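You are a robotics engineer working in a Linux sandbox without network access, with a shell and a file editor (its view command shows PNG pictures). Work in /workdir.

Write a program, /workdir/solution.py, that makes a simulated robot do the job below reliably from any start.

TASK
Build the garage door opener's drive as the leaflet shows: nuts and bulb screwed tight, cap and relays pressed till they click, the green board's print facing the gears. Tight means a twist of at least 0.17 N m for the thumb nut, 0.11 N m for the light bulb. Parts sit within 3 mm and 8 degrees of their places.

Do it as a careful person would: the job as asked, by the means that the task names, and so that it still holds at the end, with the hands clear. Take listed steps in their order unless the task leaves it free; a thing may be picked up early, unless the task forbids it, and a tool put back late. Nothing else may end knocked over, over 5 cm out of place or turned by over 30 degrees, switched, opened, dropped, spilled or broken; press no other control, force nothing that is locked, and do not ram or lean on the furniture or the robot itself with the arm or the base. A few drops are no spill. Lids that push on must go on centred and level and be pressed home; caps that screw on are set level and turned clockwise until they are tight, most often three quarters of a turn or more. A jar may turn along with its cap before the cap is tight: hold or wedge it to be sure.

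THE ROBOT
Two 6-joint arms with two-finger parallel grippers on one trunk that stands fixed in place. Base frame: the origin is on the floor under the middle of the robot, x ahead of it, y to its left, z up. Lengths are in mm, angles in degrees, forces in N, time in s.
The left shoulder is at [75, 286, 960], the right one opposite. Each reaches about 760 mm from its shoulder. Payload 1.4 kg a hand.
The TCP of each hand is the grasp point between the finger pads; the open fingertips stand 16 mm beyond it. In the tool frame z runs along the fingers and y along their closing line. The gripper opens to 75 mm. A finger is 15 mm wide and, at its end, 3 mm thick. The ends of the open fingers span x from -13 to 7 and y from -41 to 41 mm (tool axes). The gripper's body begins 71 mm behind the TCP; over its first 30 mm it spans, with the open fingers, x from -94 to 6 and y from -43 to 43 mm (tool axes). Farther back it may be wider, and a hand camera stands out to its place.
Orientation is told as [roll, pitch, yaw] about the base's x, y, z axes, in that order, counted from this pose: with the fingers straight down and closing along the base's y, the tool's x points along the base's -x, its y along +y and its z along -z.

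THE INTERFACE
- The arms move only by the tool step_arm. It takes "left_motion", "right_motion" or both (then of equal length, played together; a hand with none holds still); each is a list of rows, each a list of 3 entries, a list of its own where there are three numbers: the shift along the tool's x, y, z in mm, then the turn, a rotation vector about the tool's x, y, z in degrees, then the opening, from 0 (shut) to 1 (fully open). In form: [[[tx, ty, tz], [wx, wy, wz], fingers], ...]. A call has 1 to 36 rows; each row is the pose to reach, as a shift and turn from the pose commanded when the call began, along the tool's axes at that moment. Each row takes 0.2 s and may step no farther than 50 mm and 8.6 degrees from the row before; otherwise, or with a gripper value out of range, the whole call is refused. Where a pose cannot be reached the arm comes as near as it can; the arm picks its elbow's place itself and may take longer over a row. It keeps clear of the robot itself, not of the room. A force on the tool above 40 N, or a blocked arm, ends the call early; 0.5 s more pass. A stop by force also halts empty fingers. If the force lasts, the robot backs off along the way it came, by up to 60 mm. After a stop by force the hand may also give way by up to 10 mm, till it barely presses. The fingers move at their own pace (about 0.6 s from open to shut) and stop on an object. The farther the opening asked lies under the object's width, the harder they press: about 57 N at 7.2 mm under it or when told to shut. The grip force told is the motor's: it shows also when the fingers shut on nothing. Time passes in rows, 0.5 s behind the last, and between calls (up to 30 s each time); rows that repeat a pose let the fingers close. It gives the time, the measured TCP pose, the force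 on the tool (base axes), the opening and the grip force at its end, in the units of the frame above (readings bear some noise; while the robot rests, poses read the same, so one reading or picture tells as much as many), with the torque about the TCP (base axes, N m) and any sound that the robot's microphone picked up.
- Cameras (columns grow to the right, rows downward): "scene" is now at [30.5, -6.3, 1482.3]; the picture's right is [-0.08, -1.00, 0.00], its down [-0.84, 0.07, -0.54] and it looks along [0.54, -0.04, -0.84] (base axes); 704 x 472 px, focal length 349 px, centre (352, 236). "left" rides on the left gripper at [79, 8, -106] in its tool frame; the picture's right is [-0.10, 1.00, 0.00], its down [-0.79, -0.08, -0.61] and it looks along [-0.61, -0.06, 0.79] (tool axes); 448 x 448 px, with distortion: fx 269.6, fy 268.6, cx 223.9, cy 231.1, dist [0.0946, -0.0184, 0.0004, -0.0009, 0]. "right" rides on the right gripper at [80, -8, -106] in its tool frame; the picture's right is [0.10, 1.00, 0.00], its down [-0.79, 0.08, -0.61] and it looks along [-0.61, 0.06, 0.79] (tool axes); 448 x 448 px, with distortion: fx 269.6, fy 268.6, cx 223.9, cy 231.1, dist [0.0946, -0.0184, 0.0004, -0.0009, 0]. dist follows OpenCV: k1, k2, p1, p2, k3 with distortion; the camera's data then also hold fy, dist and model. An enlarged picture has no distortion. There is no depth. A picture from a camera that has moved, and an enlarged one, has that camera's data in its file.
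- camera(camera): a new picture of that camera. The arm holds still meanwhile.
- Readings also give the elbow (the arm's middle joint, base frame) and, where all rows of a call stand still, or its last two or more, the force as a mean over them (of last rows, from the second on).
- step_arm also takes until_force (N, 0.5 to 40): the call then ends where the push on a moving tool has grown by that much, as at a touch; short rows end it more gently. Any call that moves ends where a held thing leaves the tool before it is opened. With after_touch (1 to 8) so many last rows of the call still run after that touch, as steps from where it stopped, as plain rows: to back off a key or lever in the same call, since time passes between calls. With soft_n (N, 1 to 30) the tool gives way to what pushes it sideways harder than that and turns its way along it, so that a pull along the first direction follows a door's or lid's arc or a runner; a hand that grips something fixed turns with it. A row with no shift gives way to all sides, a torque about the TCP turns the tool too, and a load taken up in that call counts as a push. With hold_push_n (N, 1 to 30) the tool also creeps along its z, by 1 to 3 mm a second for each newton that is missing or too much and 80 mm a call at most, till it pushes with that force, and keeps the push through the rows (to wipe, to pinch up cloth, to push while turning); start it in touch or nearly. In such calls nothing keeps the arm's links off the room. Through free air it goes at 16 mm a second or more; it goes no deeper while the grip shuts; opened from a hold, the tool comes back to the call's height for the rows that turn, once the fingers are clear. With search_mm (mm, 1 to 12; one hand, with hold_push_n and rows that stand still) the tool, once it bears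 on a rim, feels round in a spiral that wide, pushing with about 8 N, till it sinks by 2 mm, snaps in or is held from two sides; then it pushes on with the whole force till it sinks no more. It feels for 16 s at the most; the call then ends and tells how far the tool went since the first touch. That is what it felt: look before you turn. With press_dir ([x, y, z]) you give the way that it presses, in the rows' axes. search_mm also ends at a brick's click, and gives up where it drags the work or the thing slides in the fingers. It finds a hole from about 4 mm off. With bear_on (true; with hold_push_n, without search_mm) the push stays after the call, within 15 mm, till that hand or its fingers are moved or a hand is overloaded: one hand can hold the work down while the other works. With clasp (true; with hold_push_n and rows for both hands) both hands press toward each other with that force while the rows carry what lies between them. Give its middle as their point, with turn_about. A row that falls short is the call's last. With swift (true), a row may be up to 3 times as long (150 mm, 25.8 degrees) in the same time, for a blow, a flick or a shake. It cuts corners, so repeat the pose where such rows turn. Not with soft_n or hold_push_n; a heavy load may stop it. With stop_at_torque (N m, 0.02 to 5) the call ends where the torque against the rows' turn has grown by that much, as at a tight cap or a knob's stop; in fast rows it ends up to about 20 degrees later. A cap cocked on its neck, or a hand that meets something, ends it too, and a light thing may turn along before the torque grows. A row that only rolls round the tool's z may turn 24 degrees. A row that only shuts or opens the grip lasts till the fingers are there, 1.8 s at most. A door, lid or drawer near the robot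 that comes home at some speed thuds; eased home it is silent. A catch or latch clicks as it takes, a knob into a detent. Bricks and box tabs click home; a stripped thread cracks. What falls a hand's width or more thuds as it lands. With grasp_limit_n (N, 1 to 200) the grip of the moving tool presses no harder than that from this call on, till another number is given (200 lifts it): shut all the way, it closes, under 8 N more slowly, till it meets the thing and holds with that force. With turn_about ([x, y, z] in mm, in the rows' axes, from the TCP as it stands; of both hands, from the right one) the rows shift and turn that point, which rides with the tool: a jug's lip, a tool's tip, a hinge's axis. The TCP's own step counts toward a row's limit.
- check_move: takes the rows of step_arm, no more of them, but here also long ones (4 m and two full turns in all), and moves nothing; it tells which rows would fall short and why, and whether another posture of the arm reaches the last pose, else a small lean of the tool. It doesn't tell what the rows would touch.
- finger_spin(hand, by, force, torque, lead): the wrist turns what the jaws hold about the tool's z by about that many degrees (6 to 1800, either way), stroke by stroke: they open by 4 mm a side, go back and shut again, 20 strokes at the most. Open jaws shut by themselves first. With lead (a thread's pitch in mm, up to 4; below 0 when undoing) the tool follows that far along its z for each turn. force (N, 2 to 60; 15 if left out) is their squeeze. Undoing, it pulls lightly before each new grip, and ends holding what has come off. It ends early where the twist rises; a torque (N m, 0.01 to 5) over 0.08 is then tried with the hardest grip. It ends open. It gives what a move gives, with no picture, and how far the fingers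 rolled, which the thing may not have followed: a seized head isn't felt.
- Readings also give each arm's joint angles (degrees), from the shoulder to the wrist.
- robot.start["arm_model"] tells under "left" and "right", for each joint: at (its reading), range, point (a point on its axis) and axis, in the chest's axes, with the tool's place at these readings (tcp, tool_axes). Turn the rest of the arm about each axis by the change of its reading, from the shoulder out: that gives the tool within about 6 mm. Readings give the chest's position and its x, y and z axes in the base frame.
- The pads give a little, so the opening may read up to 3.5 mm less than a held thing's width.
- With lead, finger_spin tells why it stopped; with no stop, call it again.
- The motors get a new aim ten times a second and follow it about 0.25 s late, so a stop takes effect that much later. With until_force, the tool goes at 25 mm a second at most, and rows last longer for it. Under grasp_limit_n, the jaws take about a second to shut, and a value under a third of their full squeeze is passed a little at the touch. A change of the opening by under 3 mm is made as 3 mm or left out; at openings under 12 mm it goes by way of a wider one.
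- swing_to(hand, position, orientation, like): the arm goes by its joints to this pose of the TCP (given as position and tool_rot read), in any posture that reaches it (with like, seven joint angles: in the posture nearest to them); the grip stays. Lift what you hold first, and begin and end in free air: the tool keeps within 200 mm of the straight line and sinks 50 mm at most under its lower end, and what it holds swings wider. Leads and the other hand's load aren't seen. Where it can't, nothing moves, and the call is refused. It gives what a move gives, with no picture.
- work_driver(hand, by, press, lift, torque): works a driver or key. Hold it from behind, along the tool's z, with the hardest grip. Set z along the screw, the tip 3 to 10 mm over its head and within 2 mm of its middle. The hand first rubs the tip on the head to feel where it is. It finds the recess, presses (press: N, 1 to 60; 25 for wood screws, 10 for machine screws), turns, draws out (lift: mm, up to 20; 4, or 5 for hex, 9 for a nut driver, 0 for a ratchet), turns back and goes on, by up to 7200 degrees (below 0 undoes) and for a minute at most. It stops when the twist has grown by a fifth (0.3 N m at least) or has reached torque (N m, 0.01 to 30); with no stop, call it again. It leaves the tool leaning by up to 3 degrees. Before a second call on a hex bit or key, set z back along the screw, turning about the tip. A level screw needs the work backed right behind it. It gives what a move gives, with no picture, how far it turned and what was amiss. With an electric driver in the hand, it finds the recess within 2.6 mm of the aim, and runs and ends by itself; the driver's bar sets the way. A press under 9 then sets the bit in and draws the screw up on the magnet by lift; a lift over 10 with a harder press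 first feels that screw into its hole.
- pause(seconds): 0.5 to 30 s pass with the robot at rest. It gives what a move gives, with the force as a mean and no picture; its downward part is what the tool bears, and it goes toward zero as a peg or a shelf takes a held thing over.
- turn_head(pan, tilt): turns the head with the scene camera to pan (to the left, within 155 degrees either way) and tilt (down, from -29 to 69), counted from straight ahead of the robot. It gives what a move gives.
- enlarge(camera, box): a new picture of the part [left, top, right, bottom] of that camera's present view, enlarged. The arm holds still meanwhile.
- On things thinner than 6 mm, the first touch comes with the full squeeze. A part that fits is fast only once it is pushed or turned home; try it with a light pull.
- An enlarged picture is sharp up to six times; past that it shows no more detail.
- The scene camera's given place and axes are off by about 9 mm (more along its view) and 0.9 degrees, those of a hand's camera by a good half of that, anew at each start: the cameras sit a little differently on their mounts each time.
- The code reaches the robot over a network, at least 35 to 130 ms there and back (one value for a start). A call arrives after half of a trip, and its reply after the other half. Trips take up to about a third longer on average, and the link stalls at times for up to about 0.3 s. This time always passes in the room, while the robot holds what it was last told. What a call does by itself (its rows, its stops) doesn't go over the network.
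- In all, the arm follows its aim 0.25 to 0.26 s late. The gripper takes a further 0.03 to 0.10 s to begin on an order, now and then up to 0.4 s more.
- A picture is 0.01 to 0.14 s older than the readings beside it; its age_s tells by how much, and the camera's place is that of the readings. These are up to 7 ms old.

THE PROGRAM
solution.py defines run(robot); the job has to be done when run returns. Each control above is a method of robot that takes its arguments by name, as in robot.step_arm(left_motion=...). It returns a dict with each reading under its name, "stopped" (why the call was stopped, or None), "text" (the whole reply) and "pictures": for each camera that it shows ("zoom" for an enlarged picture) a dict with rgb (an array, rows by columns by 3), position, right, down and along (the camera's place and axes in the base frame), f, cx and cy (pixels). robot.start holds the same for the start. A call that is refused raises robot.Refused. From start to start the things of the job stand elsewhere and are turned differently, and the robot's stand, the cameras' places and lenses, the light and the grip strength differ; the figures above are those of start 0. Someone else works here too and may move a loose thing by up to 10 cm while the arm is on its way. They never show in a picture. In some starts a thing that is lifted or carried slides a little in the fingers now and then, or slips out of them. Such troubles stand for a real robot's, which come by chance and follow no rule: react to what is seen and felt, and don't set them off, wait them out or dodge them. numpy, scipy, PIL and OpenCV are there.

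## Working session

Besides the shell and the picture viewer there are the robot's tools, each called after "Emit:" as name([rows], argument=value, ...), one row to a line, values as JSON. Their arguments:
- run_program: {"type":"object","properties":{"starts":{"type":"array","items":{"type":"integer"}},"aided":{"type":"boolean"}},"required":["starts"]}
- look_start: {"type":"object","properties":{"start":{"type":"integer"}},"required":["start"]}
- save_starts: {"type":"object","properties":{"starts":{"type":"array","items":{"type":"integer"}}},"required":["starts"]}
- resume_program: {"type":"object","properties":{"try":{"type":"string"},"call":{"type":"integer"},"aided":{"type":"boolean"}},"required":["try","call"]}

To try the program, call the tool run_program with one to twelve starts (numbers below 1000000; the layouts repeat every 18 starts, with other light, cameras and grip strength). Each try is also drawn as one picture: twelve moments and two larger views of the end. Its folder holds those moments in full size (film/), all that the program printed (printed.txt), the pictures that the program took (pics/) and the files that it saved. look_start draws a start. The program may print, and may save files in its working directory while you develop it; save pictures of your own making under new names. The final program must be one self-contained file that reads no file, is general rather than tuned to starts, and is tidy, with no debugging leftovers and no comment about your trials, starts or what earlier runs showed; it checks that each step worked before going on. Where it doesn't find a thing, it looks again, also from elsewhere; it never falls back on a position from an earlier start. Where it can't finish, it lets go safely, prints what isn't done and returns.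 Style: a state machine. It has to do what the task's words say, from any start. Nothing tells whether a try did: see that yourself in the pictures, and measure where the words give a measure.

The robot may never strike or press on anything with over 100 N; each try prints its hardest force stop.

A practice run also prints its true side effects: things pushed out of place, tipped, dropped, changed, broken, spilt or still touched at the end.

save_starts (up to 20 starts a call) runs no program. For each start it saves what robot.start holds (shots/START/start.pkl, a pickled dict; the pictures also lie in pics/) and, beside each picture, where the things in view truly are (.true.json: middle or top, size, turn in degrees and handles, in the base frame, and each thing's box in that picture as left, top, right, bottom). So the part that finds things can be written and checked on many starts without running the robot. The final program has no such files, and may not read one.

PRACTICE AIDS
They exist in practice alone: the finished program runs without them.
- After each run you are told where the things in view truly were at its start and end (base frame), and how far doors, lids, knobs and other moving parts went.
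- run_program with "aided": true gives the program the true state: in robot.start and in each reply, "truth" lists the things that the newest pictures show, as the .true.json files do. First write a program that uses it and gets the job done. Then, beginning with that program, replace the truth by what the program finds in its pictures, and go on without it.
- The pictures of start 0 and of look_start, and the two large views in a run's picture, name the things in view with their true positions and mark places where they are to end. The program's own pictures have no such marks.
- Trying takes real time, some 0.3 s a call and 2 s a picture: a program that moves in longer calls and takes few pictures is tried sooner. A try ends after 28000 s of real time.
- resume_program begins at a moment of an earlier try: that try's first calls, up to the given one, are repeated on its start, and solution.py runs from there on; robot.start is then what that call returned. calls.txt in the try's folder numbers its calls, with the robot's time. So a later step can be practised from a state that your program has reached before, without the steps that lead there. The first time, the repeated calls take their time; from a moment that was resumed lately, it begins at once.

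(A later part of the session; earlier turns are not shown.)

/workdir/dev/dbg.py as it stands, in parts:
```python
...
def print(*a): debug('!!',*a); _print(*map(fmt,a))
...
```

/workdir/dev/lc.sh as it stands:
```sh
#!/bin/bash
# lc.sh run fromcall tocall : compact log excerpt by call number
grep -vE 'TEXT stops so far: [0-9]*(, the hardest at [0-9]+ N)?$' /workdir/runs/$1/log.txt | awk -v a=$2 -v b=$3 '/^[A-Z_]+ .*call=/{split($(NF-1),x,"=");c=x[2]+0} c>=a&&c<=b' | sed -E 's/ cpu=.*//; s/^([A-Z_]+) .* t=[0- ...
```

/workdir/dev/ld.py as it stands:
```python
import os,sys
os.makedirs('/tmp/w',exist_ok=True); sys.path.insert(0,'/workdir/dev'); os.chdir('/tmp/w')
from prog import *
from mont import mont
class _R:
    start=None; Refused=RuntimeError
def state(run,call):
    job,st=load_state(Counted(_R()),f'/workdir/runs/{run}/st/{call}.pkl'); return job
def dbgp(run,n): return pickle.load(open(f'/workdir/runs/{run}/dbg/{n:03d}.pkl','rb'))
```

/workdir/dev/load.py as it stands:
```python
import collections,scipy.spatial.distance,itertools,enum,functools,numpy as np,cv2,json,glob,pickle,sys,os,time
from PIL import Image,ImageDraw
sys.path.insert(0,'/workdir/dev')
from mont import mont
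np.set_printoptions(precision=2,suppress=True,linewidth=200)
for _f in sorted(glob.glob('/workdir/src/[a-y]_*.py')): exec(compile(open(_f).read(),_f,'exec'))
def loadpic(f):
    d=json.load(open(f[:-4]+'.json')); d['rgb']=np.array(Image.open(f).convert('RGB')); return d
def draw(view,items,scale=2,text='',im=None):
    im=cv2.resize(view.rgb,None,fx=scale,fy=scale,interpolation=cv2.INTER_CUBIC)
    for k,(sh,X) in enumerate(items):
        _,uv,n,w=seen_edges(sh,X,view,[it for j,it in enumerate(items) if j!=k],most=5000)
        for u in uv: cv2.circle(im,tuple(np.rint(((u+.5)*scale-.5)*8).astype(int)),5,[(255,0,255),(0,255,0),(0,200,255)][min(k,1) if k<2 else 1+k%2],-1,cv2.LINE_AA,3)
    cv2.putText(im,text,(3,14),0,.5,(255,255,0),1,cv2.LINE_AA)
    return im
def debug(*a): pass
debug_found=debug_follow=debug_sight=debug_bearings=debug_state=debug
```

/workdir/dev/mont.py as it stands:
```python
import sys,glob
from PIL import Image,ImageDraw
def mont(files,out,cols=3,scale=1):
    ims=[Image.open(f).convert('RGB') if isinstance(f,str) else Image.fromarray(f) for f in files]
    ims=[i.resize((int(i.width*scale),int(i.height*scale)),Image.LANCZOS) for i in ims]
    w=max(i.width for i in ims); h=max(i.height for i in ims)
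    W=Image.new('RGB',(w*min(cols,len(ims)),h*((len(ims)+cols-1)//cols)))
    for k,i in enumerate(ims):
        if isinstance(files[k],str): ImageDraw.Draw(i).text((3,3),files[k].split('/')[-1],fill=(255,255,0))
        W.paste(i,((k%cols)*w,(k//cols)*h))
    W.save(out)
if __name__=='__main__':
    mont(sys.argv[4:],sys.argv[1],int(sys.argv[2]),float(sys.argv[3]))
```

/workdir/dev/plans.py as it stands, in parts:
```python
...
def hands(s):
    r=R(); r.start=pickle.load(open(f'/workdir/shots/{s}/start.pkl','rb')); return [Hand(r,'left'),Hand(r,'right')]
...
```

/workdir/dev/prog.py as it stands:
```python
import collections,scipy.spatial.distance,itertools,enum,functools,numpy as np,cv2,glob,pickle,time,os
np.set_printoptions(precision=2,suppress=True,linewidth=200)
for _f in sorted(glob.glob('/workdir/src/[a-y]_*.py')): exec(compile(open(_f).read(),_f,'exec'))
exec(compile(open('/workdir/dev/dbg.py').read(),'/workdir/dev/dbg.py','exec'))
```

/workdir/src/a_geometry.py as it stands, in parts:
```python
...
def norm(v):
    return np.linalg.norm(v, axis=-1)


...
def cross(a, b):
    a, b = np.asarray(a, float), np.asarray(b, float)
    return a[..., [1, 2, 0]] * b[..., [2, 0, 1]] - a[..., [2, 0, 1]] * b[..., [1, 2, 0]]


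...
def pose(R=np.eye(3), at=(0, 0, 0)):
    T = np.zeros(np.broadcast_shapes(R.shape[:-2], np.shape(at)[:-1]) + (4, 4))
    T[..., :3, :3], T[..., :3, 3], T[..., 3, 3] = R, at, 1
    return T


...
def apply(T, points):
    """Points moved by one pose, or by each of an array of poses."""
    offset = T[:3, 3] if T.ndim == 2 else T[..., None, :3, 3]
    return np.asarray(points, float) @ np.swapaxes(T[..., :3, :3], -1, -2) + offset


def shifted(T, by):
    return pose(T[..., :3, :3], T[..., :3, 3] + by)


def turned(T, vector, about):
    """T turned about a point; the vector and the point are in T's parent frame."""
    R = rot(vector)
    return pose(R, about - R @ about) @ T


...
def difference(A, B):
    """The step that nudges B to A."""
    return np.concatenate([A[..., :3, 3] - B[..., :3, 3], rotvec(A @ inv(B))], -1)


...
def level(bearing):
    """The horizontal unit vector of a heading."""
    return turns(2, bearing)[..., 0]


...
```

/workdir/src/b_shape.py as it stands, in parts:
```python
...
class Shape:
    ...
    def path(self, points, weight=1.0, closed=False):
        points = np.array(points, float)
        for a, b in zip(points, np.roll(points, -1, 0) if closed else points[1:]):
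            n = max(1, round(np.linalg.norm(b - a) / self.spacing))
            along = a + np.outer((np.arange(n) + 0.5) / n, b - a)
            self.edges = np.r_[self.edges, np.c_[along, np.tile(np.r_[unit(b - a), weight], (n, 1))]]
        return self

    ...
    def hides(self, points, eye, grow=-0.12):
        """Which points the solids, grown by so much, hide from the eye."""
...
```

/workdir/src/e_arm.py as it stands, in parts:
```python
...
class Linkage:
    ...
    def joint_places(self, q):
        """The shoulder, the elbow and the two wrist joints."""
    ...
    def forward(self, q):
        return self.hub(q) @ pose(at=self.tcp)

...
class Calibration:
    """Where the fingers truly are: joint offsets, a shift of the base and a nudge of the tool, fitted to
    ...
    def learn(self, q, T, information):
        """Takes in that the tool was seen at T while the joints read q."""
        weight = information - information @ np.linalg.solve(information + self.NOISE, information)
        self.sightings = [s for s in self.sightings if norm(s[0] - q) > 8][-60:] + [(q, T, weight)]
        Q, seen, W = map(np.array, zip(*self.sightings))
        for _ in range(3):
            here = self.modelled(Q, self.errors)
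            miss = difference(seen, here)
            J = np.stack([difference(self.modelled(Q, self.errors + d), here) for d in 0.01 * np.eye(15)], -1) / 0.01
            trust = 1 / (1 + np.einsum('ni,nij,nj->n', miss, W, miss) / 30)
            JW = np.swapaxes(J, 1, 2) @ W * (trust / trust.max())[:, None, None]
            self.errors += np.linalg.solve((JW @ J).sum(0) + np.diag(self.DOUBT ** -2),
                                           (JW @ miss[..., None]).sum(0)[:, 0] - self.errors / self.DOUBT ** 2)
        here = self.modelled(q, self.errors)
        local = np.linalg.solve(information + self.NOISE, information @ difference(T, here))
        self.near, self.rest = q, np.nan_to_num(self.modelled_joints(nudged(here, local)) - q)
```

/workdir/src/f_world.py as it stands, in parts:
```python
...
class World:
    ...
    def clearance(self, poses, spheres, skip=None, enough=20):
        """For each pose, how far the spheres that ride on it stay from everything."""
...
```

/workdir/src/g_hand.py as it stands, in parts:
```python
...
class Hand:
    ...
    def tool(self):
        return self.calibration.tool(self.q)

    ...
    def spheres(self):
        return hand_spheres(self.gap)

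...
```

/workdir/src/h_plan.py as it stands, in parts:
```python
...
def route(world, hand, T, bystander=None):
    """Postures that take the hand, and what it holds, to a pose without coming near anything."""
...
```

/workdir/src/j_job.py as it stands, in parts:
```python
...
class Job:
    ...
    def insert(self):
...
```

```bash
cd /workdir; dev/lc.sh 014_start33 55 80 | cut -c1-600;  dev/lc.sh 014_start33 469 469 | cut -c800-2000; sed -n '196,216p;700,713p' runs/014_start33/log.txt | grep -v 'TEXT stops so far: [0-9]*$' | cut -c1-120; dev/lc.sh 014_start33 1105 1200 | cut -c1-1500
```

```text
GRASP@58 | reached [-1.0 -0.6 -0.4] | closed 24.20 26 [-1.1 -0.5 -0.3] | TEXT stopped in row 6 (left hand): the held thing left the tool | !! lower bushing: the left arm was stopped: stopped in row 6 (left hand): the held thing left the tool 
RECOVER@62 
LOCATE@62 | chassis 0.78 [-0.09 0.00 -0.00 -0.00 0.00 0.00] | found bushing [1.3 0.0] [500.6 397.2 727.3] 
STUDY@68 | #12 sight l 0.85 206 [-1.0 -0.7 -1.3] turn 0.80 
APPROACH@71 | #13 sight l 0.86 193 [-1.3 0.6 -1.4] turn 0.20 | pick left 15.43 lean 20 width 26 40 seat 11.23 tilt 0.95 [499.2 396.8 735.0] | #14 sight l 0.86 207 [-0.48 -0.07 0.27] turn 0.00 
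GRASP@77 | reached [0.34 0.50 -0.48] | closed 24.50 26 [0.40 0.57 -0.08] 

 2.78 0.12 0.05 | stroke 44 [0.06] | stroke 44 [0.08] | stroke 44 [0.01] | stroke 44 [0.05] | lag l [0.1 -0.4 1.0 -1.1 -0.5 -0.2] | stroke 44 [0.03] | #123 bearings l 0.84 142 [-0.34 -0.04 0.26] | #124 sight l 0.65 99 [1.3 1.5 -3.4] turn 0.00 | height 0.41 0.08 0.05 | lag l [0.1 -0.3 0.8 -1.0 -0.4 -0.5] | stroke 44 [0.04 0.05 0.08 0.10] | #125 bearings l 0.81 138 [-0.07 -0.08 -0.34] | #126 sight l 0.66 96 [1.3 1.6 -1.5] turn 0.10 | height 0.01 0.10 0.05 | TEXT stopped in row 5 (left hand): the held thing left the tool | !! first thumb nut: the left arm was stopped: stopped in row 5 (left hand): the held thing left the tool 
   #62 sight l 0.77 144 [0.13 0.03 -0.15] turn 0.20
INSERT second spacer t=369 call=259 cpu=90
   #63 bearings l 0.76 630 [0.45 -0.18 -0.56 -0.08 -0.01 0.09]
   aligned 0 [0.6 -0.3 94.8] [0.00 0.00 0.00]
   lowered 0 [-0.7 -1.5 86.1] entry 90.20
   lowered 0 [1.1 0.0 75.6] entry 90.20
   lowered 0 [-0.9 -2.5 51.9] entry 90.20
   lowered 0 [-0.1 -0.7 30.0] entry 90.20
   lowered 0 [0.4 -1.1 6.9] entry 90.20
   lowered 0 [0.3 -1.3 -0.6] entry 90.20
RELEASE second spacer t=383 call=269 cpu=91
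VERIFY second spacer t=386 call=271 cpu=91
   #64 bearings l 0.76 527 [0.30 0.45 -0.68 0.04 -0.06 0.08]
   #65 sight l 0.92 120 [0.48 -0.05 -1.00] turn 2.30
   verify 0.92 [-0.2 -1.3 -0.6] [0.1 -0.6 2.3]
NEXT second spacer t=386 call=274 cpu=91
LOCATE plate t=386 call=274 cpu=91
   chassis 0.27 [-7.5 -8.2 0.0 -0.0 -0.0 -0.2]
   chassis 0.69 [6.6 -3.1 -9.1 -1.5 0.1 -1.7]
   chassis 0.69 [-0.21 0.01 -0.00 -0.00 0.00 0.00]
STUDY plate t=393 call=282 cpu=93
RELEASE first relay t=1646 call=983 cpu=199
VERIFY first relay t=1651 call=986 cpu=199
   #209 bearings l 0.67 459 [0.7 0.1 -1.0 0.8 1.4 0.0]
   #210 sight l 0.73 144 [-1.1 0.2 1.1] turn 3.70
   label [0.1 0.4 4.6 12.0] [0.70 0.04]
   mark 0.29 1.00
   verify 0.73 [-0.0 -1.0 0.7] [0.0 0.7 3.7]
NEXT first relay t=1652 call=989 cpu=199
LOCATE second relay t=1652 call=989 cpu=199
   tray moved left 0.30 0.84 [4.7 0.1 -0.0 -0.0 -0.0 0.8]
   chassis 0.16 [-2.1 3.0 -0.0 -0.0 -0.0 -0.5]
   chassis 0.60 [-1.1 -0.2 1.4 -0.0 0.1 -0.0]
   chassis 0.61 [1.2 0.3 0.0 0.0 -0.0 0.0]
STUDY second relay t=1658 call=998 cpu=201

INSPECT@1109 | #239 sight l 0.72 141 [0.20 -0.20 -0.07] turn 0.40 | seat cost 1.48 0.00 held [34.8 -0.3 48.0] [-0.65 0.01 -0.76] 
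CARRY@1110 | #240 bearings l 0.52 33 [-2.2 0.2 3.1] | #241 bearings l 0.38 54 [15.2 12.2 -6.3] | !! bulb: the chassis is not to be seen 
RECOVER@1113 
INSPECT@1113 | #242 sight l 0.55 142 [-0.22 0.11 0.18] turn 0.40 | seat cost 1.94 0.00 held [34.7 -0.3 47.9] [-0.64 0.01 -0.77] 
CARRY@1114 | #243 bearings l 0.39 89 [-7.4 4.3 1.0] | #244 bearings l 0.46 106 [12.5 -1.8 -15.0] | #245 sight l 0.59 141 [-0.06 0.01 0.04] turn 0.00 
INSERT@1118 | lag l [-0.1 0.7 -1.1 0.9 0.0 -0.2] | #246 bearings l 0.50 40 [-15.8 10.2 4.4] | aligned 0 [-1.8 1.6 20.2] | lowered 0 [1.1 -0.4 14.0] | lowered 1 [1.0 2.1 6.6] 
RELEASE@1125 | lag l [-0.0 -0.4 1.0 -1.0 -0.2 -0.1] 
VERIFY@1128 | #247 bearings l 0.67 39 [-1.2 -1.3 1.3] | #248 sight l 0.48 100 [0.2 2.8 1.4] turn 3.10 | #249 bearings l 0.78 102 [-5.2 0.2 9.8] | #250 sight l 0.66 133 [-5.0 -0.8 6.2] turn 1.40 | verify 0.66 [1.4 -2.0 10.7] [2.2 10.7 1.4] 
SCREW@1135 | screwing left [120.0 90.0] 40.00 | #251 bearings l 0.61 55 [1.8 0.6 0.7] | #252 bearings l 0.65 34 [-1.1 3.9 1.2] | #253 sight l 0.59 57 [2.5 -0.5 -2.3] turn 2.10 | height 8.57 0.00 0.08 | stroke 14 [0.06] | stroke 14 [0.09] | stroke 14 [0.07] | stroke 14 [0.10] | stroke 14 [0.06] | #254 bearings l 0.46 41 [-0.8 2.1 1.5] | #255 sight l 0.57 51 [1.8 -0.8 -0.5] turn 2.40 | height 8.75 0.10 0.08 | stroke 14 [0.09] | stroke 14 [0.06] | stroke 14 [0.07] | stroke 14 [0.08] | stroke 14 [0.07] | lag l [-0.1 -0.5 1.0 -0.9 -0.4 -0.2] | #256 bearings l 0.61 43 [-2.2 0.8 1.0] | #257 sight l 0.62 52 [-0.9 1.3 -2.1] turn 0.20 | height 6.24 0.09 0.07 | stroke 14 [0.07] | stroke 14 [0.08] | stroke 14 [0.09] | stroke 14 [0.04] | stroke 14 [0.07] | #258 bearings l 0.65 52 [-5.8 -0.9 1.8] | #259 sight l 0.59 42 [3.2 -1.4 -1.5] turn 0.60 | height 5.97 0.09 0.07 | stroke 14 [0.06] | stroke 14 [0.08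] | stroke 14 [0.05] | stroke 14 [0.04] | stroke 14 [0.08] | #260 bearings l 0.64 53 [-5.2 -1.1 1.6] | #261 sight l 0.58 41 [1.1 -0.1 -2.4] turn 0.30 | height 4.07 0.08 0.07 | stroke 14 [0.05] | stroke 14 [0.08] | stroke 14 [0.09] | stroke 14 [0.04] | stroke 14 [0.11] | #262 bearings l 0.57 45 [-0.8 1.4 1.2] | #263 sight l 0.62 45 [2.9 -0.3 -2.3] turn 0.60 | height 2.92 0.11 0.07 | stroke 14 [0.06] | stroke 14 [0.03] | stroke 14 [0.06] | stroke 14 [0.07] | stroke 14 [0.25] | #264 bearings l 0.63 47 [-3.6 -0.3 2.0] | #265 sight l 0.62 43 [6.0 -1.4 -3.2] turn 1.10 | height 1.25 0.25 0.07 | st
```

```bash
cd /workdir/runs; for s in 18 19 20 24 27 28 30 33; do echo "$s: $(awk '/^PRESS/{printf "\n   %s %s:",$2,$3} /   press/{sub(/^ +press/,""); gsub(/ heard: /,""); sub(/\[[^ ]+ [^ ]+ /,"z"); sub(/\[[^ ]+, [^ ]+, /,"F"); gsub(/\]/,""); printf "%s;",$0} /blocked/&&/!!/{printf " BLOCKED"}' 014_start$s/log.txt)"; done | cut -c1-220
```

```text
18: 
   cap t=1301: 7 z-0.5snap F4.2;
   first relay: 7 z1.2  F7.7; 12 z0.2  F11.2; 17 z-0.7  F18.0; 22 z-2.2snap F21.6;
   second relay: 7 z0.8  F6.5; 12 z-0.1  F10.3; 17 z-2.1snap F16.0;
19: 
   cap t=1230: 7 z6.0  F3.8; 12 z4.1  F10.2; BLOCKED
   cap t=1259: 7 z4.5  F6.0; 12 z1.9snap F12.2;
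   first relay: 7 z1.1  F5.8; 12 z0.2  F12.2; 17 z-0.5  F15.4; 22 z-2.1snap F19.3;
   second relay: 7 z0.27  F5.9; 12 z-0.6  F10.4; 17 z-1.5  F15.9; 22 z-2.9snap F18.8;
20: 
   cap t=1423: 7 z5.5  F6.2; 12 z3.4  F10.8; 17 z0.3  F15.4; BLOCKED
   cap t=1498: 7 z0.1  F8.0; 12 z-2.8snap F11.2;
   first relay: 7 z-0.2  F5.4; 12 z-1.9  F11.1; 17 z-4.1snap F16.6;
   second relay: 7 z2.0  F6.7; 12 z-0.6  F12.8; 17 z-2.6  F17.5; 22 z-4.3  F22.9; 27 z-6.6  F28.8; 32 z-12.3  F32.4;
24: 
   cap t=1075: 7 z0.3  F9.0; 12 z-2.8snap F11.7;
   first relay: 7 z-0.09  F6.7; 12 z-2.8  F10.9; 17 z-5.6snap F17.7;
   second relay: 7 z-1.3  F6.4; 12 z-4.1  F11.2; 17 z-6.9  F15.1; 22 z-10.3snap F22.3;
27: 
   cap t=1154: 7 z-0.21snap F7.2;
   first relay: 7 z0.4  F6.7; 12 z-1.2  F11.2; 17 z-3.3snap F17.0;
   second relay: 7 z0.4  F6.0; 12 z-1.1  F11.1; 17 z-3.5snap F17.5;
28: 
   cap t=1318: 7 z1.6  F6.4; 12 z-0.4snap F12.1;
   first relay: 7 z-1.5  F6.6; 12 z-3.6  F12.3; 17 z-6.1snap F19.1;
   second relay: 7 z0.5  F4.5; 12 z-1.1  F10.1; 17 z-3.5snap F16.0;
30: 
   cap t=1241: 7 z0.92  F5.5; 12 z-1.4snap F10.8;
   first relay: 7 z1.0  F5.7; 12 z-0.3  F10.9; 17 z-1.7  F15.5; 22 z-3.7snap F19.3;
   second relay: 7 z2.1  F4.9; 12 z0.6  F10.7; 17 z-0.5  F14.1; 22 z-2.4snap F19.5;
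33: 
   cap t=1457: 7 z-0.1  F7.3; 12 z-2.6snap F11.9;
   first relay: 7 z0.2  F8.5; 12 z-1.6  F13.0; 17 z-4.2snap F19.3;
   second relay: 7 z-0.03  F7.0; 12 z-1.2  F12.9; 17 z-3.4snap F18.1;
```

View /workdir/runs/014_start33/film.png

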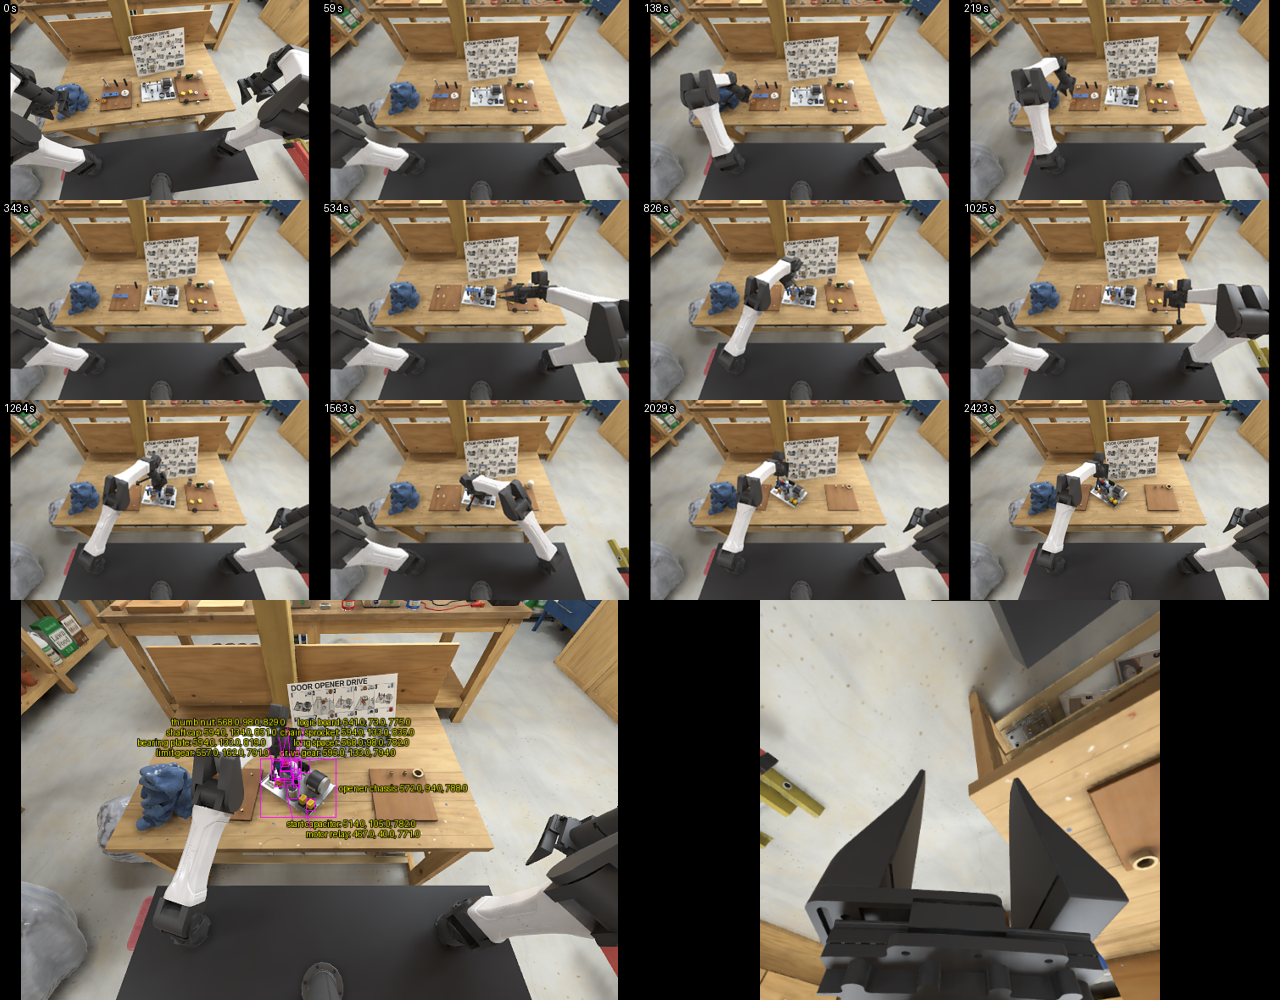

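```bash
cd /workdir/dev; cat > /tmp/t.py <<'E'
import sys; sys.path.insert(0,'/workdir/dev')
from ld import *
import builtins; print=builtins.print
for run in sys.argv[1:]:
  out=[]
  for l in open(f'/workdir/runs/{run}/log.txt'):
    if not l.startswith('NEXT') : continue
    c=int(l.split('call=')[1].split()[0]); j=state(run,c); W=j.world
    for h in j.hands:
        if norm(h.tool[:3,3]-h.home[:3,3])>30:
            p=np.r_[[h.q],route(W,h,h.home,j.hands[j.hands[0] is h])]
            d=np.concatenate([np.linspace(a,b,8) for a,b in zip(p,p[1:])]); cl=W.clearance(h.calibration.tool(d),h.spheres(),enough=30)
            if cl.min()<4: out.append(f'{c} {j.step.name} {h.side[0]} start {cl[0]:.0f} min {cl.min():.0f}')
  print(run,'; '.join(out))
E
python /tmp/t.py 014_start33 014_start30 014_start28
```

```text
014_start33 95 lower bushing l start 1 min -6; 274 second spacer l start 5 min -6; 989 first relay l start -1 min -10
014_start30 83 lower bushing l start 3 min -3; 319 second spacer l start 1 min 1
014_start28 1008 first relay l start -1 min -1
```

```bash
cd /workdir
grep 'fingers 0' runs/014_start*/log.txt | cut -c10-90; grep 'bearings r' runs/014_start24/log.txt | awk '{printf "%s %s %s %s %s %s | ",$1,$4,$5,$6,$7,$8}'; echo; dev/lc.sh 014_start24 965 1000 | cut -c1-600
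```

```text
start18/log.txt:   left fingers 0.88 [-1.7 0.9 2.0 -0.3 -0.2 -0.0]
start18/log.txt:   right fingers 0.93 [-1.0 -0.1 2.2 0.1 0.0 0.3]
start19/log.txt:   left fingers 0.85 [0.28 0.36 0.92 0.09 -0.31 -0.05]
start19/log.txt:   right fingers 0.91 [2.3 2.6 -3.1 0.0 -0.2 0.0]
start20/log.txt:   left fingers 0.83 [-1.1 1.3 1.9 0.6 0.1 0.4]
start20/log.txt:   right fingers 0.91 [-1.3 -3.7 2.6 0.1 0.2 -0.3]
start24/log.txt:   left fingers 0.87 [0.13 -0.07 -0.93 -0.34 -0.06 0.67]
start24/log.txt:   right fingers 0.91 [8.5 1.4 -3.9 -0.2 -0.1 0.1]
start27/log.txt:   left fingers 0.86 [4.4 1.7 -1.8 -0.1 0.2 0.2]
start27/log.txt:   right fingers 0.88 [8.8 2.5 -12.8 0.1 -0.5 0.4]
start28/log.txt:   left fingers 0.91 [-4.4 -4.1 9.3 0.3 -0.2 0.1]
start28/log.txt:   right fingers 0.91 [1.8 -0.7 -5.1 -0.2 0.1 0.1]
start30/log.txt:   left fingers 0.84 [1.3 2.8 -3.3 0.4 0.3 -0.0]
start30/log.txt:   right fingers 0.91 [-5.6 -0.0 7.1 0.3 0.1 -0.2]
start33/log.txt:   left fingers 0.87 [-2.0 -1.0 1.7 0.5 -0.2 -0.6]
start33/log.txt:   right fingers 0.92 [-2.8 -5.5 -4.5 0.3 0.5 0.0]
#5 0.79 949 [12.6 -7.7 -9.8 | #6 0.73 1014 [-1.7 2.0 -2.5 | #7 0.78 980 [1.3 1.4 -0.2 | #8 0.80 778 [0.6 2.3 -3.0 | #83 0.71 220 [0.5 -0.4 1.4 | #88 0.73 424 [-3.3 -4.6 -2.3 | #91 0.78 422 [-0.2 0.1 1.3 | #93 0.76 458 [0.11 -0.47 -0.54 | #94 0.75 463 [0.77 0.17 0.41 | #100 0.75 344 [1.1 0.9 -0.5 | #102 0.72 408 [2.1 -2.6 -0.8 | #103 0.73 295 [1.1 -0.7 0.2 | #124 0.71 477 [-2.6 -4.0 -2.2 | #126 0.70 439 [-0.8 -0.2 1.5 | #127 0.73 490 [-3.7 0.3 -1.4 | #129 0.61 738 [-12.7 -3.9 -3.1 | #141 0.70 339 [1.8 -1.8 -2.5 | #143 0.65 305 [1.0 -0.2 -0.6 | #144 0.65 313 [-1.8 2.0 -0.1 | #150 0.67 279 [2.3 -2.6 0.7 | #152 0.66 301 [-0.93 -0.44 0.02 | #153 0.70 321 [0.83 -0.22 -0.11 | #159 0.58 162 [0.1 -0.8 -1.7 | #166 0.57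 118 [-0.8 1.0 -1.4 | #169 0.58 122 [1.7 -2.2 0.3 | #171 0.51 220 [-0.1 -1.0 3.2 | #172 0.58 144 [-1.9 1.2 -2.2 | #176 0.57 280 [3.3 0.9 -1.6 | #204 0.67 492 [2.2 -1.2 0.3 | 

APPROACH@966 | #222 sight r 0.69 117 [-0.0 -2.6 -3.0] turn 0.50 | pick right 95.24 lean -80 width 45.00 51.00 seat 1007.02 tilt 80.16 [757.1 -343.2 757.7] | #223 sight r 0.72 126 [-0.1 -2.6 -0.9] turn 0.50 
GRASP@972 | reached [0.32 -0.93 -0.85] | closed 42.80 45.00 [1.1 -3.1 -0.9] 
INSPECT@976 | #224 sight r 0.61 129 [-1.3 2.0 -1.1] turn 5.80 | seat cost 1006.65 0.00 held [-55.8 -6.8 20.1] [0.98 0.13 -0.12] 
HANDOVER@977 | stopped in row 10 (right hand): the held thing left the tool | !! bulb: the right arm was stopped: stopped in row 10 (right hand): the held thing left the tool 
RECOVER@978 
LOCATE@978 | chassis 0.70 [-0.09 0.05 -0.00 0.00 -0.00 0.03] | found bulb [1.2 0.0] [686.2 -226.8 754.0] 
STUDY@984 | #225 sight r 0.71 167 [0.4 1.0 -4.2] turn 0.80 
APPROACH@987 | #226 sight r 0.74 108 [4.8 -0.9 -0.8] turn 0.20 | pick right 21.52 lean -100 width 45.00 53.00 seat 1000.80 tilt 78.39 [702.6 -191.7 759.6] | #227 sight r 0.72 107 [0.3 -3.2 -1.2] turn 1.40 
GRASP@993 | reached [1.7 2.6 -2.1] | closed 42.50 45.00 [0.3 2.8 0.6] 
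INSPECT@998 | #228 sight r 0.65 126 [0.2 0.4 -2.1] turn 1.10 | seat cost 1009.27 0.00 held [-51.8 -12.3 0.8] [0.96 0.23 0.18] 
HANDOVER@999 | #229 sight r 0.64 127 [0.01 -0.28 -0.09] turn 0.10 | !! bulb: the left hand finds no free way 
```

```bash
cd /workdir; dev/lc.sh 014_start30 785 785 | sed -E 's/\| (lag|mark)[^|]*//g' | cut -c1-1000; for s in 19 20 27 28 30 33; do echo; echo $s; awk '/^INSERT board/{f=1} /^NEXT/{f=0} f' runs/014_start$s/log.txt | grep -E 'aligned|verify|seat cost|!!' | cut -c1-45 | tr -s ' ' | tr '\n' ';' | cut -c1-420; done; dev/lc.sh 014_start20 1005 1024 | cut -c1-500
```

```text
INSERT@785 | #169 bearings r 0.64 82 [0.3 0.2 -2.0] | aligned 0 [-1.8 -0.4 32.3] | lowered 0 [0.3 0.0 22.4] | lowered 0 [1.2 0.8 20.7] | lowered 1 [1.5 -0.0 21.6] | lowered 2 [1.2 0.1 20.9] | lowered 3 [0.9 1.2 20.7] | #170 bearings r 0.72 73 [1.0 -0.4 -1.7] | #171 sight r 0.57 287 [-0.26 -0.00 0.25] turn 0.30 | aligned 1 [-1.8 -1.1 30.8] [-1.4 -0.4 0.0] | lowered 0 [-0.4 1.0 21.6] | lowered 0 [1.8 0.6 19.6] | lowered 1 [1.3 1.0 19.9] | lowered 2 [1.0 1.3 19.7] | lowered 3 [1.2 0.4 19.4] | #172 bearings r 0.64 79 [-2.2 2.6 2.4] | #173 sight r 0.68 287 [0.19 0.03 -0.16] turn 0.20 | aligned 2 [1.8 -0.3 31.2] [1.5 -0.7 0.0] | lowered 0 [4.0 0.6 24.7] | lowered 1 [4.2 -1.1 24.8] | lowered 2 [4.7 -1.5 14.0] | lowered 0 [5.2 1.1 0.2] | #174 bearings r 0.71 69 [2.5 -3.4 -3.0] | #175 sight r 0.56 287 [-0.26 -0.01 0.15] turn 0.10 | aligned 3 [0.1 1.8 32.1] [-0.7 1.8 0.0] | lowered 0 [-1.2 3.1 22.3] | lowered 0 [1.4 1.6 20.4] | lowered 1 [1.2 0.7 20.1] | lowered 2 [0.3 3.1 19.5] | lowered 3 [1.3

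19
 aligned 0 [-0.4 0.6 28.0] [0.00 0.00 0.00]; aligned 1 [1.4 -0.2 30.0] [-1.4 -0.4 0.0]; aligned 2 [1.7 -1.5 31.3] [1.5 -0.7 0.0]; aligned 3 [-0.6 2.4 28.1] [-0.7 1.8 0.0]; aligned 4 [-1.0 -1.5 29.5] [-0.8 -2.0 0.0]; aligned 5 [0.7 2.6 27.5] [2.2 1.0 0.0]; aligned 6 [-2.2 0.6 30.8] [-2.6 0.8 0.0]; !! board: the part does not go in; seat cost 9.99 0.00 held [24.9 0.2 52.0] [; aligned 0 [0.6 -0.2 31.2] [-0.00 0.00 0.00;

20
 aligned 0 [-0.1 -0.4 32.8] [0.00 0.00 0.00; verify 0.54 [-1.6 0.3 -2.1] [0.4 -2.2 4.6];

27
 aligned 0 [-0.7 0.2 28.5] [0.00 0.00 0.00]; verify 0.79 [-1.3 -0.3 0.6] [1.0 0.5 3.0];

28
 aligned 0 [-0.2 -0.2 33.1] [0.00 0.00 0.00; verify 0.91 [-1.6 -0.5 -0.3] [1.2 -0.3 1.2;

30
 aligned 0 [-1.8 -0.4 32.3] [0.00 0.00 0.00; aligned 1 [-1.8 -1.1 30.8] [-1.4 -0.4 0.0]; aligned 2 [1.8 -0.3 31.2] [1.5 -0.7 0.0]; aligned 3 [0.1 1.8 32.1] [-0.7 1.8 0.0]; aligned 4 [0.8 -2.8 31.2] [-0.8 -2.0 0.0]; aligned 5 [1.2 1.9 29.6] [2.2 1.0 0.0]; aligned 6 [-2.5 1.4 32.1] [-2.6 0.8 0.0]; !! board: the part does not go in; seat cost 0.74 0.00 held [20.5 0.0 48.3] [; aligned 0 [-0.5 0.6 30.5] [-0.00 0.00 0.00; 

33
 aligned 0 [-0.4 0.5 33.4] [0.00 0.00 0.00]; verify 0.57 [-5.8 -5.1 -2.2] [4.2 -2.6 10.; verify 0.60 [0.44 -0.33 0.29] [1.2 0.3 1.4;

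PRESS@1012 | press 7 [-0.9 -0.9 2.0]  [-1.5, 1.2, 6.7] | press 12 [-1.2 -1.8 -0.6]  [-1.5, 0.8, 12.8] | press 17 [-1.5 -2.1 -2.6]  [-1.4, 2.0, 17.5] | press 22 [-1.8 -2.3 -4.3]  [-0.1, 0.5, 22.9] | press 27 [-3.3 -2.2 -6.6]  [-3.4, 0.8, 28.8] | press 32 [-6.6 -3.0 -12.3]  [-0.9, 1.0, 32.4] 
RELEASE@1018 
VERIFY@1022 | #216 bearings r 0.66 537 [0.09 0.02 -0.96] | #217 sight r 0.72 179 [-0.4 -0.5 3.3] turn 0.40 | label [8.3 11.0 13.5 14.1] [0.53 0.84] | mark 0.98 1.00 | verify 0.72 [0.3 -0.2 1.8] [0.3 1.8 0.4] 
```

```bash
cd /workdir/dev; cat > cal.py <<'E'
import sys; sys.path.insert(0,'/workdir/dev')
from ld import *
import builtins; print=builtins.print
def last(run):
    c=max(int(f[:-4]) for f in os.listdir(f'/workdir/runs/{run}/st')); return state(run,c)
def grav(L,q):
    P=L.joint_places(q); T=L.forward(q); 
    com=apply(T,np.array([[-44,0,-110.]]))[...,0,:]
    pts=[(P[...,0,:]+P[...,1,:])/2,(P[...,1,:]+P[...,2,:])/2,(P[...,2,:]+P[...,3,:])/2,com]; m=[1.2,1.0,.6,1.0]
    out=level(-q[...,0]); r=lambda p,k:np.sum((p-P[...,k,:])*out,-1)/100
    t2=sum(mi*r(p,0) for mi,p in zip(m,pts)); t3=sum(mi*r(p,1) for mi,p in zip(m[1:],pts[1:])); t4=sum(mi*r(p,2) for mi,p in zip(m[2:],pts[2:]))
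    side=cross(EZ,out); t5=np.sum((com-P[...,3,:])*side,-1)/100*-np.cos(q[...,1:4].sum(-1)*DEG)
    return np.stack([0*t2,t2-10,t3-4,t4-.5,t5,T[...,2,1]],-1)
def make(name):
    D=list(Calibration.DOUBT)
    if 'g' in name: D+=[.1,.3,.5,2,2,1]
    else: D+=[1e-4]*6
    D+=[1.5,1.5,1.5,1.5,1.5,1.5] if 's' in name else [1e-4]*6
    D+=[1,1] if 't' in name else [1e-4]*2
    return np.array(D)
MID=np.array([0,40,75,35,90,0])
def model(L,q,e):
    T=shifted(L.forward(q+e[:6]+grav(L,q)*e[15:21]+(q-MID)/100*e[21:27]),e[6:9])@pose(rot(e[12:15]),e[9:12])
    return turned(T,np.r_[e[27:29],0],np.array([500,0,800.]))
def solve(L,S,D,e=None,it=3):
    Q,seen,W=map(np.array,zip(*S)); e=np.zeros(len(D)) if e is None else e.copy()
    for _ in range(it):
        here=model(L,Q,e); miss=difference(seen,here)
        J=np.stack([difference(model(L,Q,e+d),here) for d in .01*np.eye(len(D))],-1)/.01
        trust=1/(1+np.einsum('ni,nij,nj->n',miss,W,miss)/30); JW=np.swapaxes(J,1,2)@W*(trust/trust.max())[:,None,None]
        e+=np.linalg.solve((JW@J).sum(0)+np.diag(D**-2),(JW@miss[...,None]).sum(0)[:,0]-e/D**2)
    return e
res=collections.defaultdict(list)
for run in sys.argv[1:]:
    j=last(run)
    for h in j.hands:
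        S=[s for s in h.calibration.sightings]; good=[k for k,s in enumerate(S) if s[2][3,3]>5 and k>3]
        line=f'{run} {h.side[0]} n={len(S)}/{len(good)}'
        for name in ('-','g','s','t','gst'):
            D=make(name); e=solve(h.linkage,S,D,it=5); errs=[]
            for k in good:
                ek=solve(h.linkage,S[:k],D,e,3); errs.append(norm(difference(S[k][1],model(h.linkage,S[k][0],ek))[:3]))
            res[name]+=errs; line+=f' {name}: {np.median(errs):.1f}/{np.percentile(errs,90):.1f}'
            if name=='gst': line+=' g'+str(e[16:21].round(1))+' s'+str(e[21:27].round(1))+' t'+str(e[27:].round(1))
        print(line)
for n,v in res.items(): print(n,np.percentile(v,(50,75,90,97)))
E
python cal.py 014_start{18,19,20,24,27,30}
```

```text
014_start18 l n=42/22 -: 1.6/2.9 g: 1.7/2.9 s: 1.6/3.0 t: 1.4/2.8 gst: 1.4/2.9 g[ 0.  -0.1  0.3 -0.4 -0.5] s[-0.   0.4 -0.1 -0.5 -0.1  0. ] t[ 0.2 -0.6]
014_start18 r n=34/12 -: 2.3/4.6 g: 2.3/4.7 s: 2.6/4.8 t: 1.9/4.3 gst: 1.9/4.5 g[ 0.  -0.   0.2 -0.4  0. ] s[ 0.1  0.5  0.2 -0.   0.1 -0.2] t[-0.1 -0.5]
014_start19 l n=49/27 -: 1.4/3.0 g: 1.4/2.8 s: 1.4/2.8 t: 1.3/2.9 gst: 1.4/2.7 g[ 0.1  0.1  0.3 -0.5 -0.1] s[-0.4 -0.   0.6 -0.  -0.   0.1] t[ 0.2 -0.4]
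014_start19 r n=24/5 -: 3.0/7.4 g: 2.8/7.2 s: 2.9/7.1 t: 2.8/7.6 gst: 2.3/7.6 g[-0.  -0.1  0.6  0.1 -0.1] s[-0.2  0.  -0.6 -0.1 -0.4 -0.2] t[-0.6 -0.4]
014_start20 l n=34/14 -: 1.6/3.2 g: 1.3/3.5 s: 1.1/3.0 t: 1.4/3.1 gst: 1.0/3.2 g[ 0.1  0.2 -0.   0.4  0.2] s[-0.8 -0.   0.8  0.6  0.6 -0.3] t[ 0.3 -0.4]
014_start20 r n=35/13 -: 2.2/3.7 g: 2.2/3.4 s: 2.3/3.8 t: 2.1/3.7 gst: 2.0/3.6 g[ 0.1 -0.1  0.8 -1.  -0.2] s[-0.1 -0.6  0.4  1.   0.5 -0.2] t[0.1 0.2]
014_start24 l n=40/20 -: 2.1/3.4 g: 2.2/3.4 s: 2.0/3.5 t: 1.6/3.0 gst: 1.7/2.7 g[-0.  -0.1  0.3 -0.1  0.2] s[-0.6  0.2 -0.2 -0.3 -0.4  0.1] t[ 0.1 -1. ]
014_start24 r n=36/10 -: 3.4/9.5 g: 3.3/10.1 s: 3.3/8.6 t: 3.1/9.9 gst: 3.3/9.0 g[-0.  -0.2  0.5 -0.1  0.1] s[-1.2  0.1 -0.4  0.1 -0.3 -0.2] t[-0.5 -0.4]
014_start27 l n=43/22 -: 1.4/1.9 g: 1.1/1.8 s: 1.4/1.8 t: 1.2/2.0 gst: 1.0/1.7 g[ 0.1  0.2 -0.1 -0.   0.2] s[-0.3  0.   0.3 -0.3  0.1 -0.1] t[ 0.3 -0.3]
014_start27 r n=26/5 -: 2.7/3.9 g: 3.0/4.3 s: 2.9/4.3 t: 2.5/2.9 gst: 2.7/3.2 g[ 0.   0.1  0.2  0.3 -0.4] s[-0.1  0.2  0.7  0.4 -0.2 -0.3] t[-0.4 -0.2]
014_start30 l n=40/20 -: 1.8/2.7 g: 1.9/2.7 s: 1.8/2.9 t: 1.6/2.5 gst: 1.6/2.6 g[ 0.   0.1  0.2 -0.9  0.1] s[-0.1  0.1  0.1  0.  -0.9  0.2] t[ 0.4 -0.7]
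014_start30 r n=32/11 -: 2.1/2.8 g: 2.3/2.7 s: 2.2/3.0 t: 1.9/2.4 gst: 1.7/2.5 g[ 0.1 -0.1  0.6 -0.1 -0.1] s[ 0.6 -0.3  0.3  0.4 -0.7 -0.2] t[-0.1 -0.9]
- [1.79 2.63 3.44 5.46]
g [1.79 2.66 3.72 5.11]
s [1.78 2.65 3.42 5.1 ]
t [1.58 2.35 3.18 5.  ]
gst [1.56 2.53 3.29 5.08]
```

```bash
cd /workdir/dev; cat > /tmp/t.py <<'E'
import sys; sys.path.insert(0,'/workdir/dev')
from ld import *
import builtins; print=builtins.print
import json
# find hand pictures in which a guide shows largest
best=[]
for run in ['014_start27','014_start28','014_start19','014_start30']:
    for f in sorted(glob.glob(f'/workdir/runs/{run}/dbg/*.pkl'))[:140]:
        d=pickle.load(open(f,'rb'))
        if not d['tag'].startswith('chassis'): continue
        for g in GUIDES:
            p=apply(d['X'],np.r_[g,32.6]); l=apply(inv(d['T']),p); eye=apply(inv(d['X']),d['T'][:3,3])
            uv=l[:2]/l[2]*270+224
            if l[2]>0 and (uv>40).all() and uv[0]<400 and uv[1]<250 and not CHASSIS.hides(np.array([np.r_[g,34.]]),eye)[0]: best.append((l[2]+(0 if eye[2]-32>.6*norm(l) else 999),f,uv))
best.sort(key=lambda b:b[0]); ims=[]
for dist,f,uv in best[:8]:
    d=pickle.load(open(f,'rb')); print(round(dist),f[-28:],d['pic'])
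    im=cv2.imread(f[:-3]+'jpg'); u,v=uv.astype(int); ims.append(cv2.resize(im[max(0,v-40):v+40,max(0,u-40):u+40],(320,320),interpolation=cv2.INTER_CUBIC))
cv2.imwrite('/tmp/m.png',np.vstack([np.hstack(ims[:4]),np.hstack(ims[4:])]))
E
python /tmp/t.py; cat obs.py
```

```text
139 runs/014_start28/dbg/013.pkl 68
139 runs/014_start19/dbg/015.pkl 75
141 runs/014_start28/dbg/018.pkl 90
146 runs/014_start27/dbg/015.pkl 75
147 runs/014_start28/dbg/026.pkl 116
148 runs/014_start27/dbg/024.pkl 108
149 runs/014_start30/dbg/084.pkl 350
151 runs/014_start28/dbg/027.pkl 124
from load import *
def records(run,pred=lambda d:'kind' in d):
    r=f'/workdir/runs/{run}'; calls=[int(l.split()[0]) for l in open(r+'/calls.txt') if 'enlarge' in l]; P=sorted(glob.glob(r+'/pics/*_zoom.png'),key=lambda p:int(os.path.basename(p).split('_')[0]))
    pic=dict(zip(calls[::-1],P[::-1])); out=[]
    for f in sorted(glob.glob(r+'/dbg/*.pkl')):
        d=pickle.load(open(f,'rb'))
        if pred(d): d['f']=f; d['n']=int(os.path.basename(f)[:-4]); d['png']=pic.get(d['pic']); d['run']=run; out.append(d)
    return out
def view_of(d):
    if 'jpg' in d: p=dict(d['cam'],rgb=cv2.imdecode(d['jpg'],1))
    else: p=loadpic(d['png'])
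    v=View(p,steady=d.get('steady',False)); v.T=d['T']; return v
KIND={k.name:k for k in KINDS}
```

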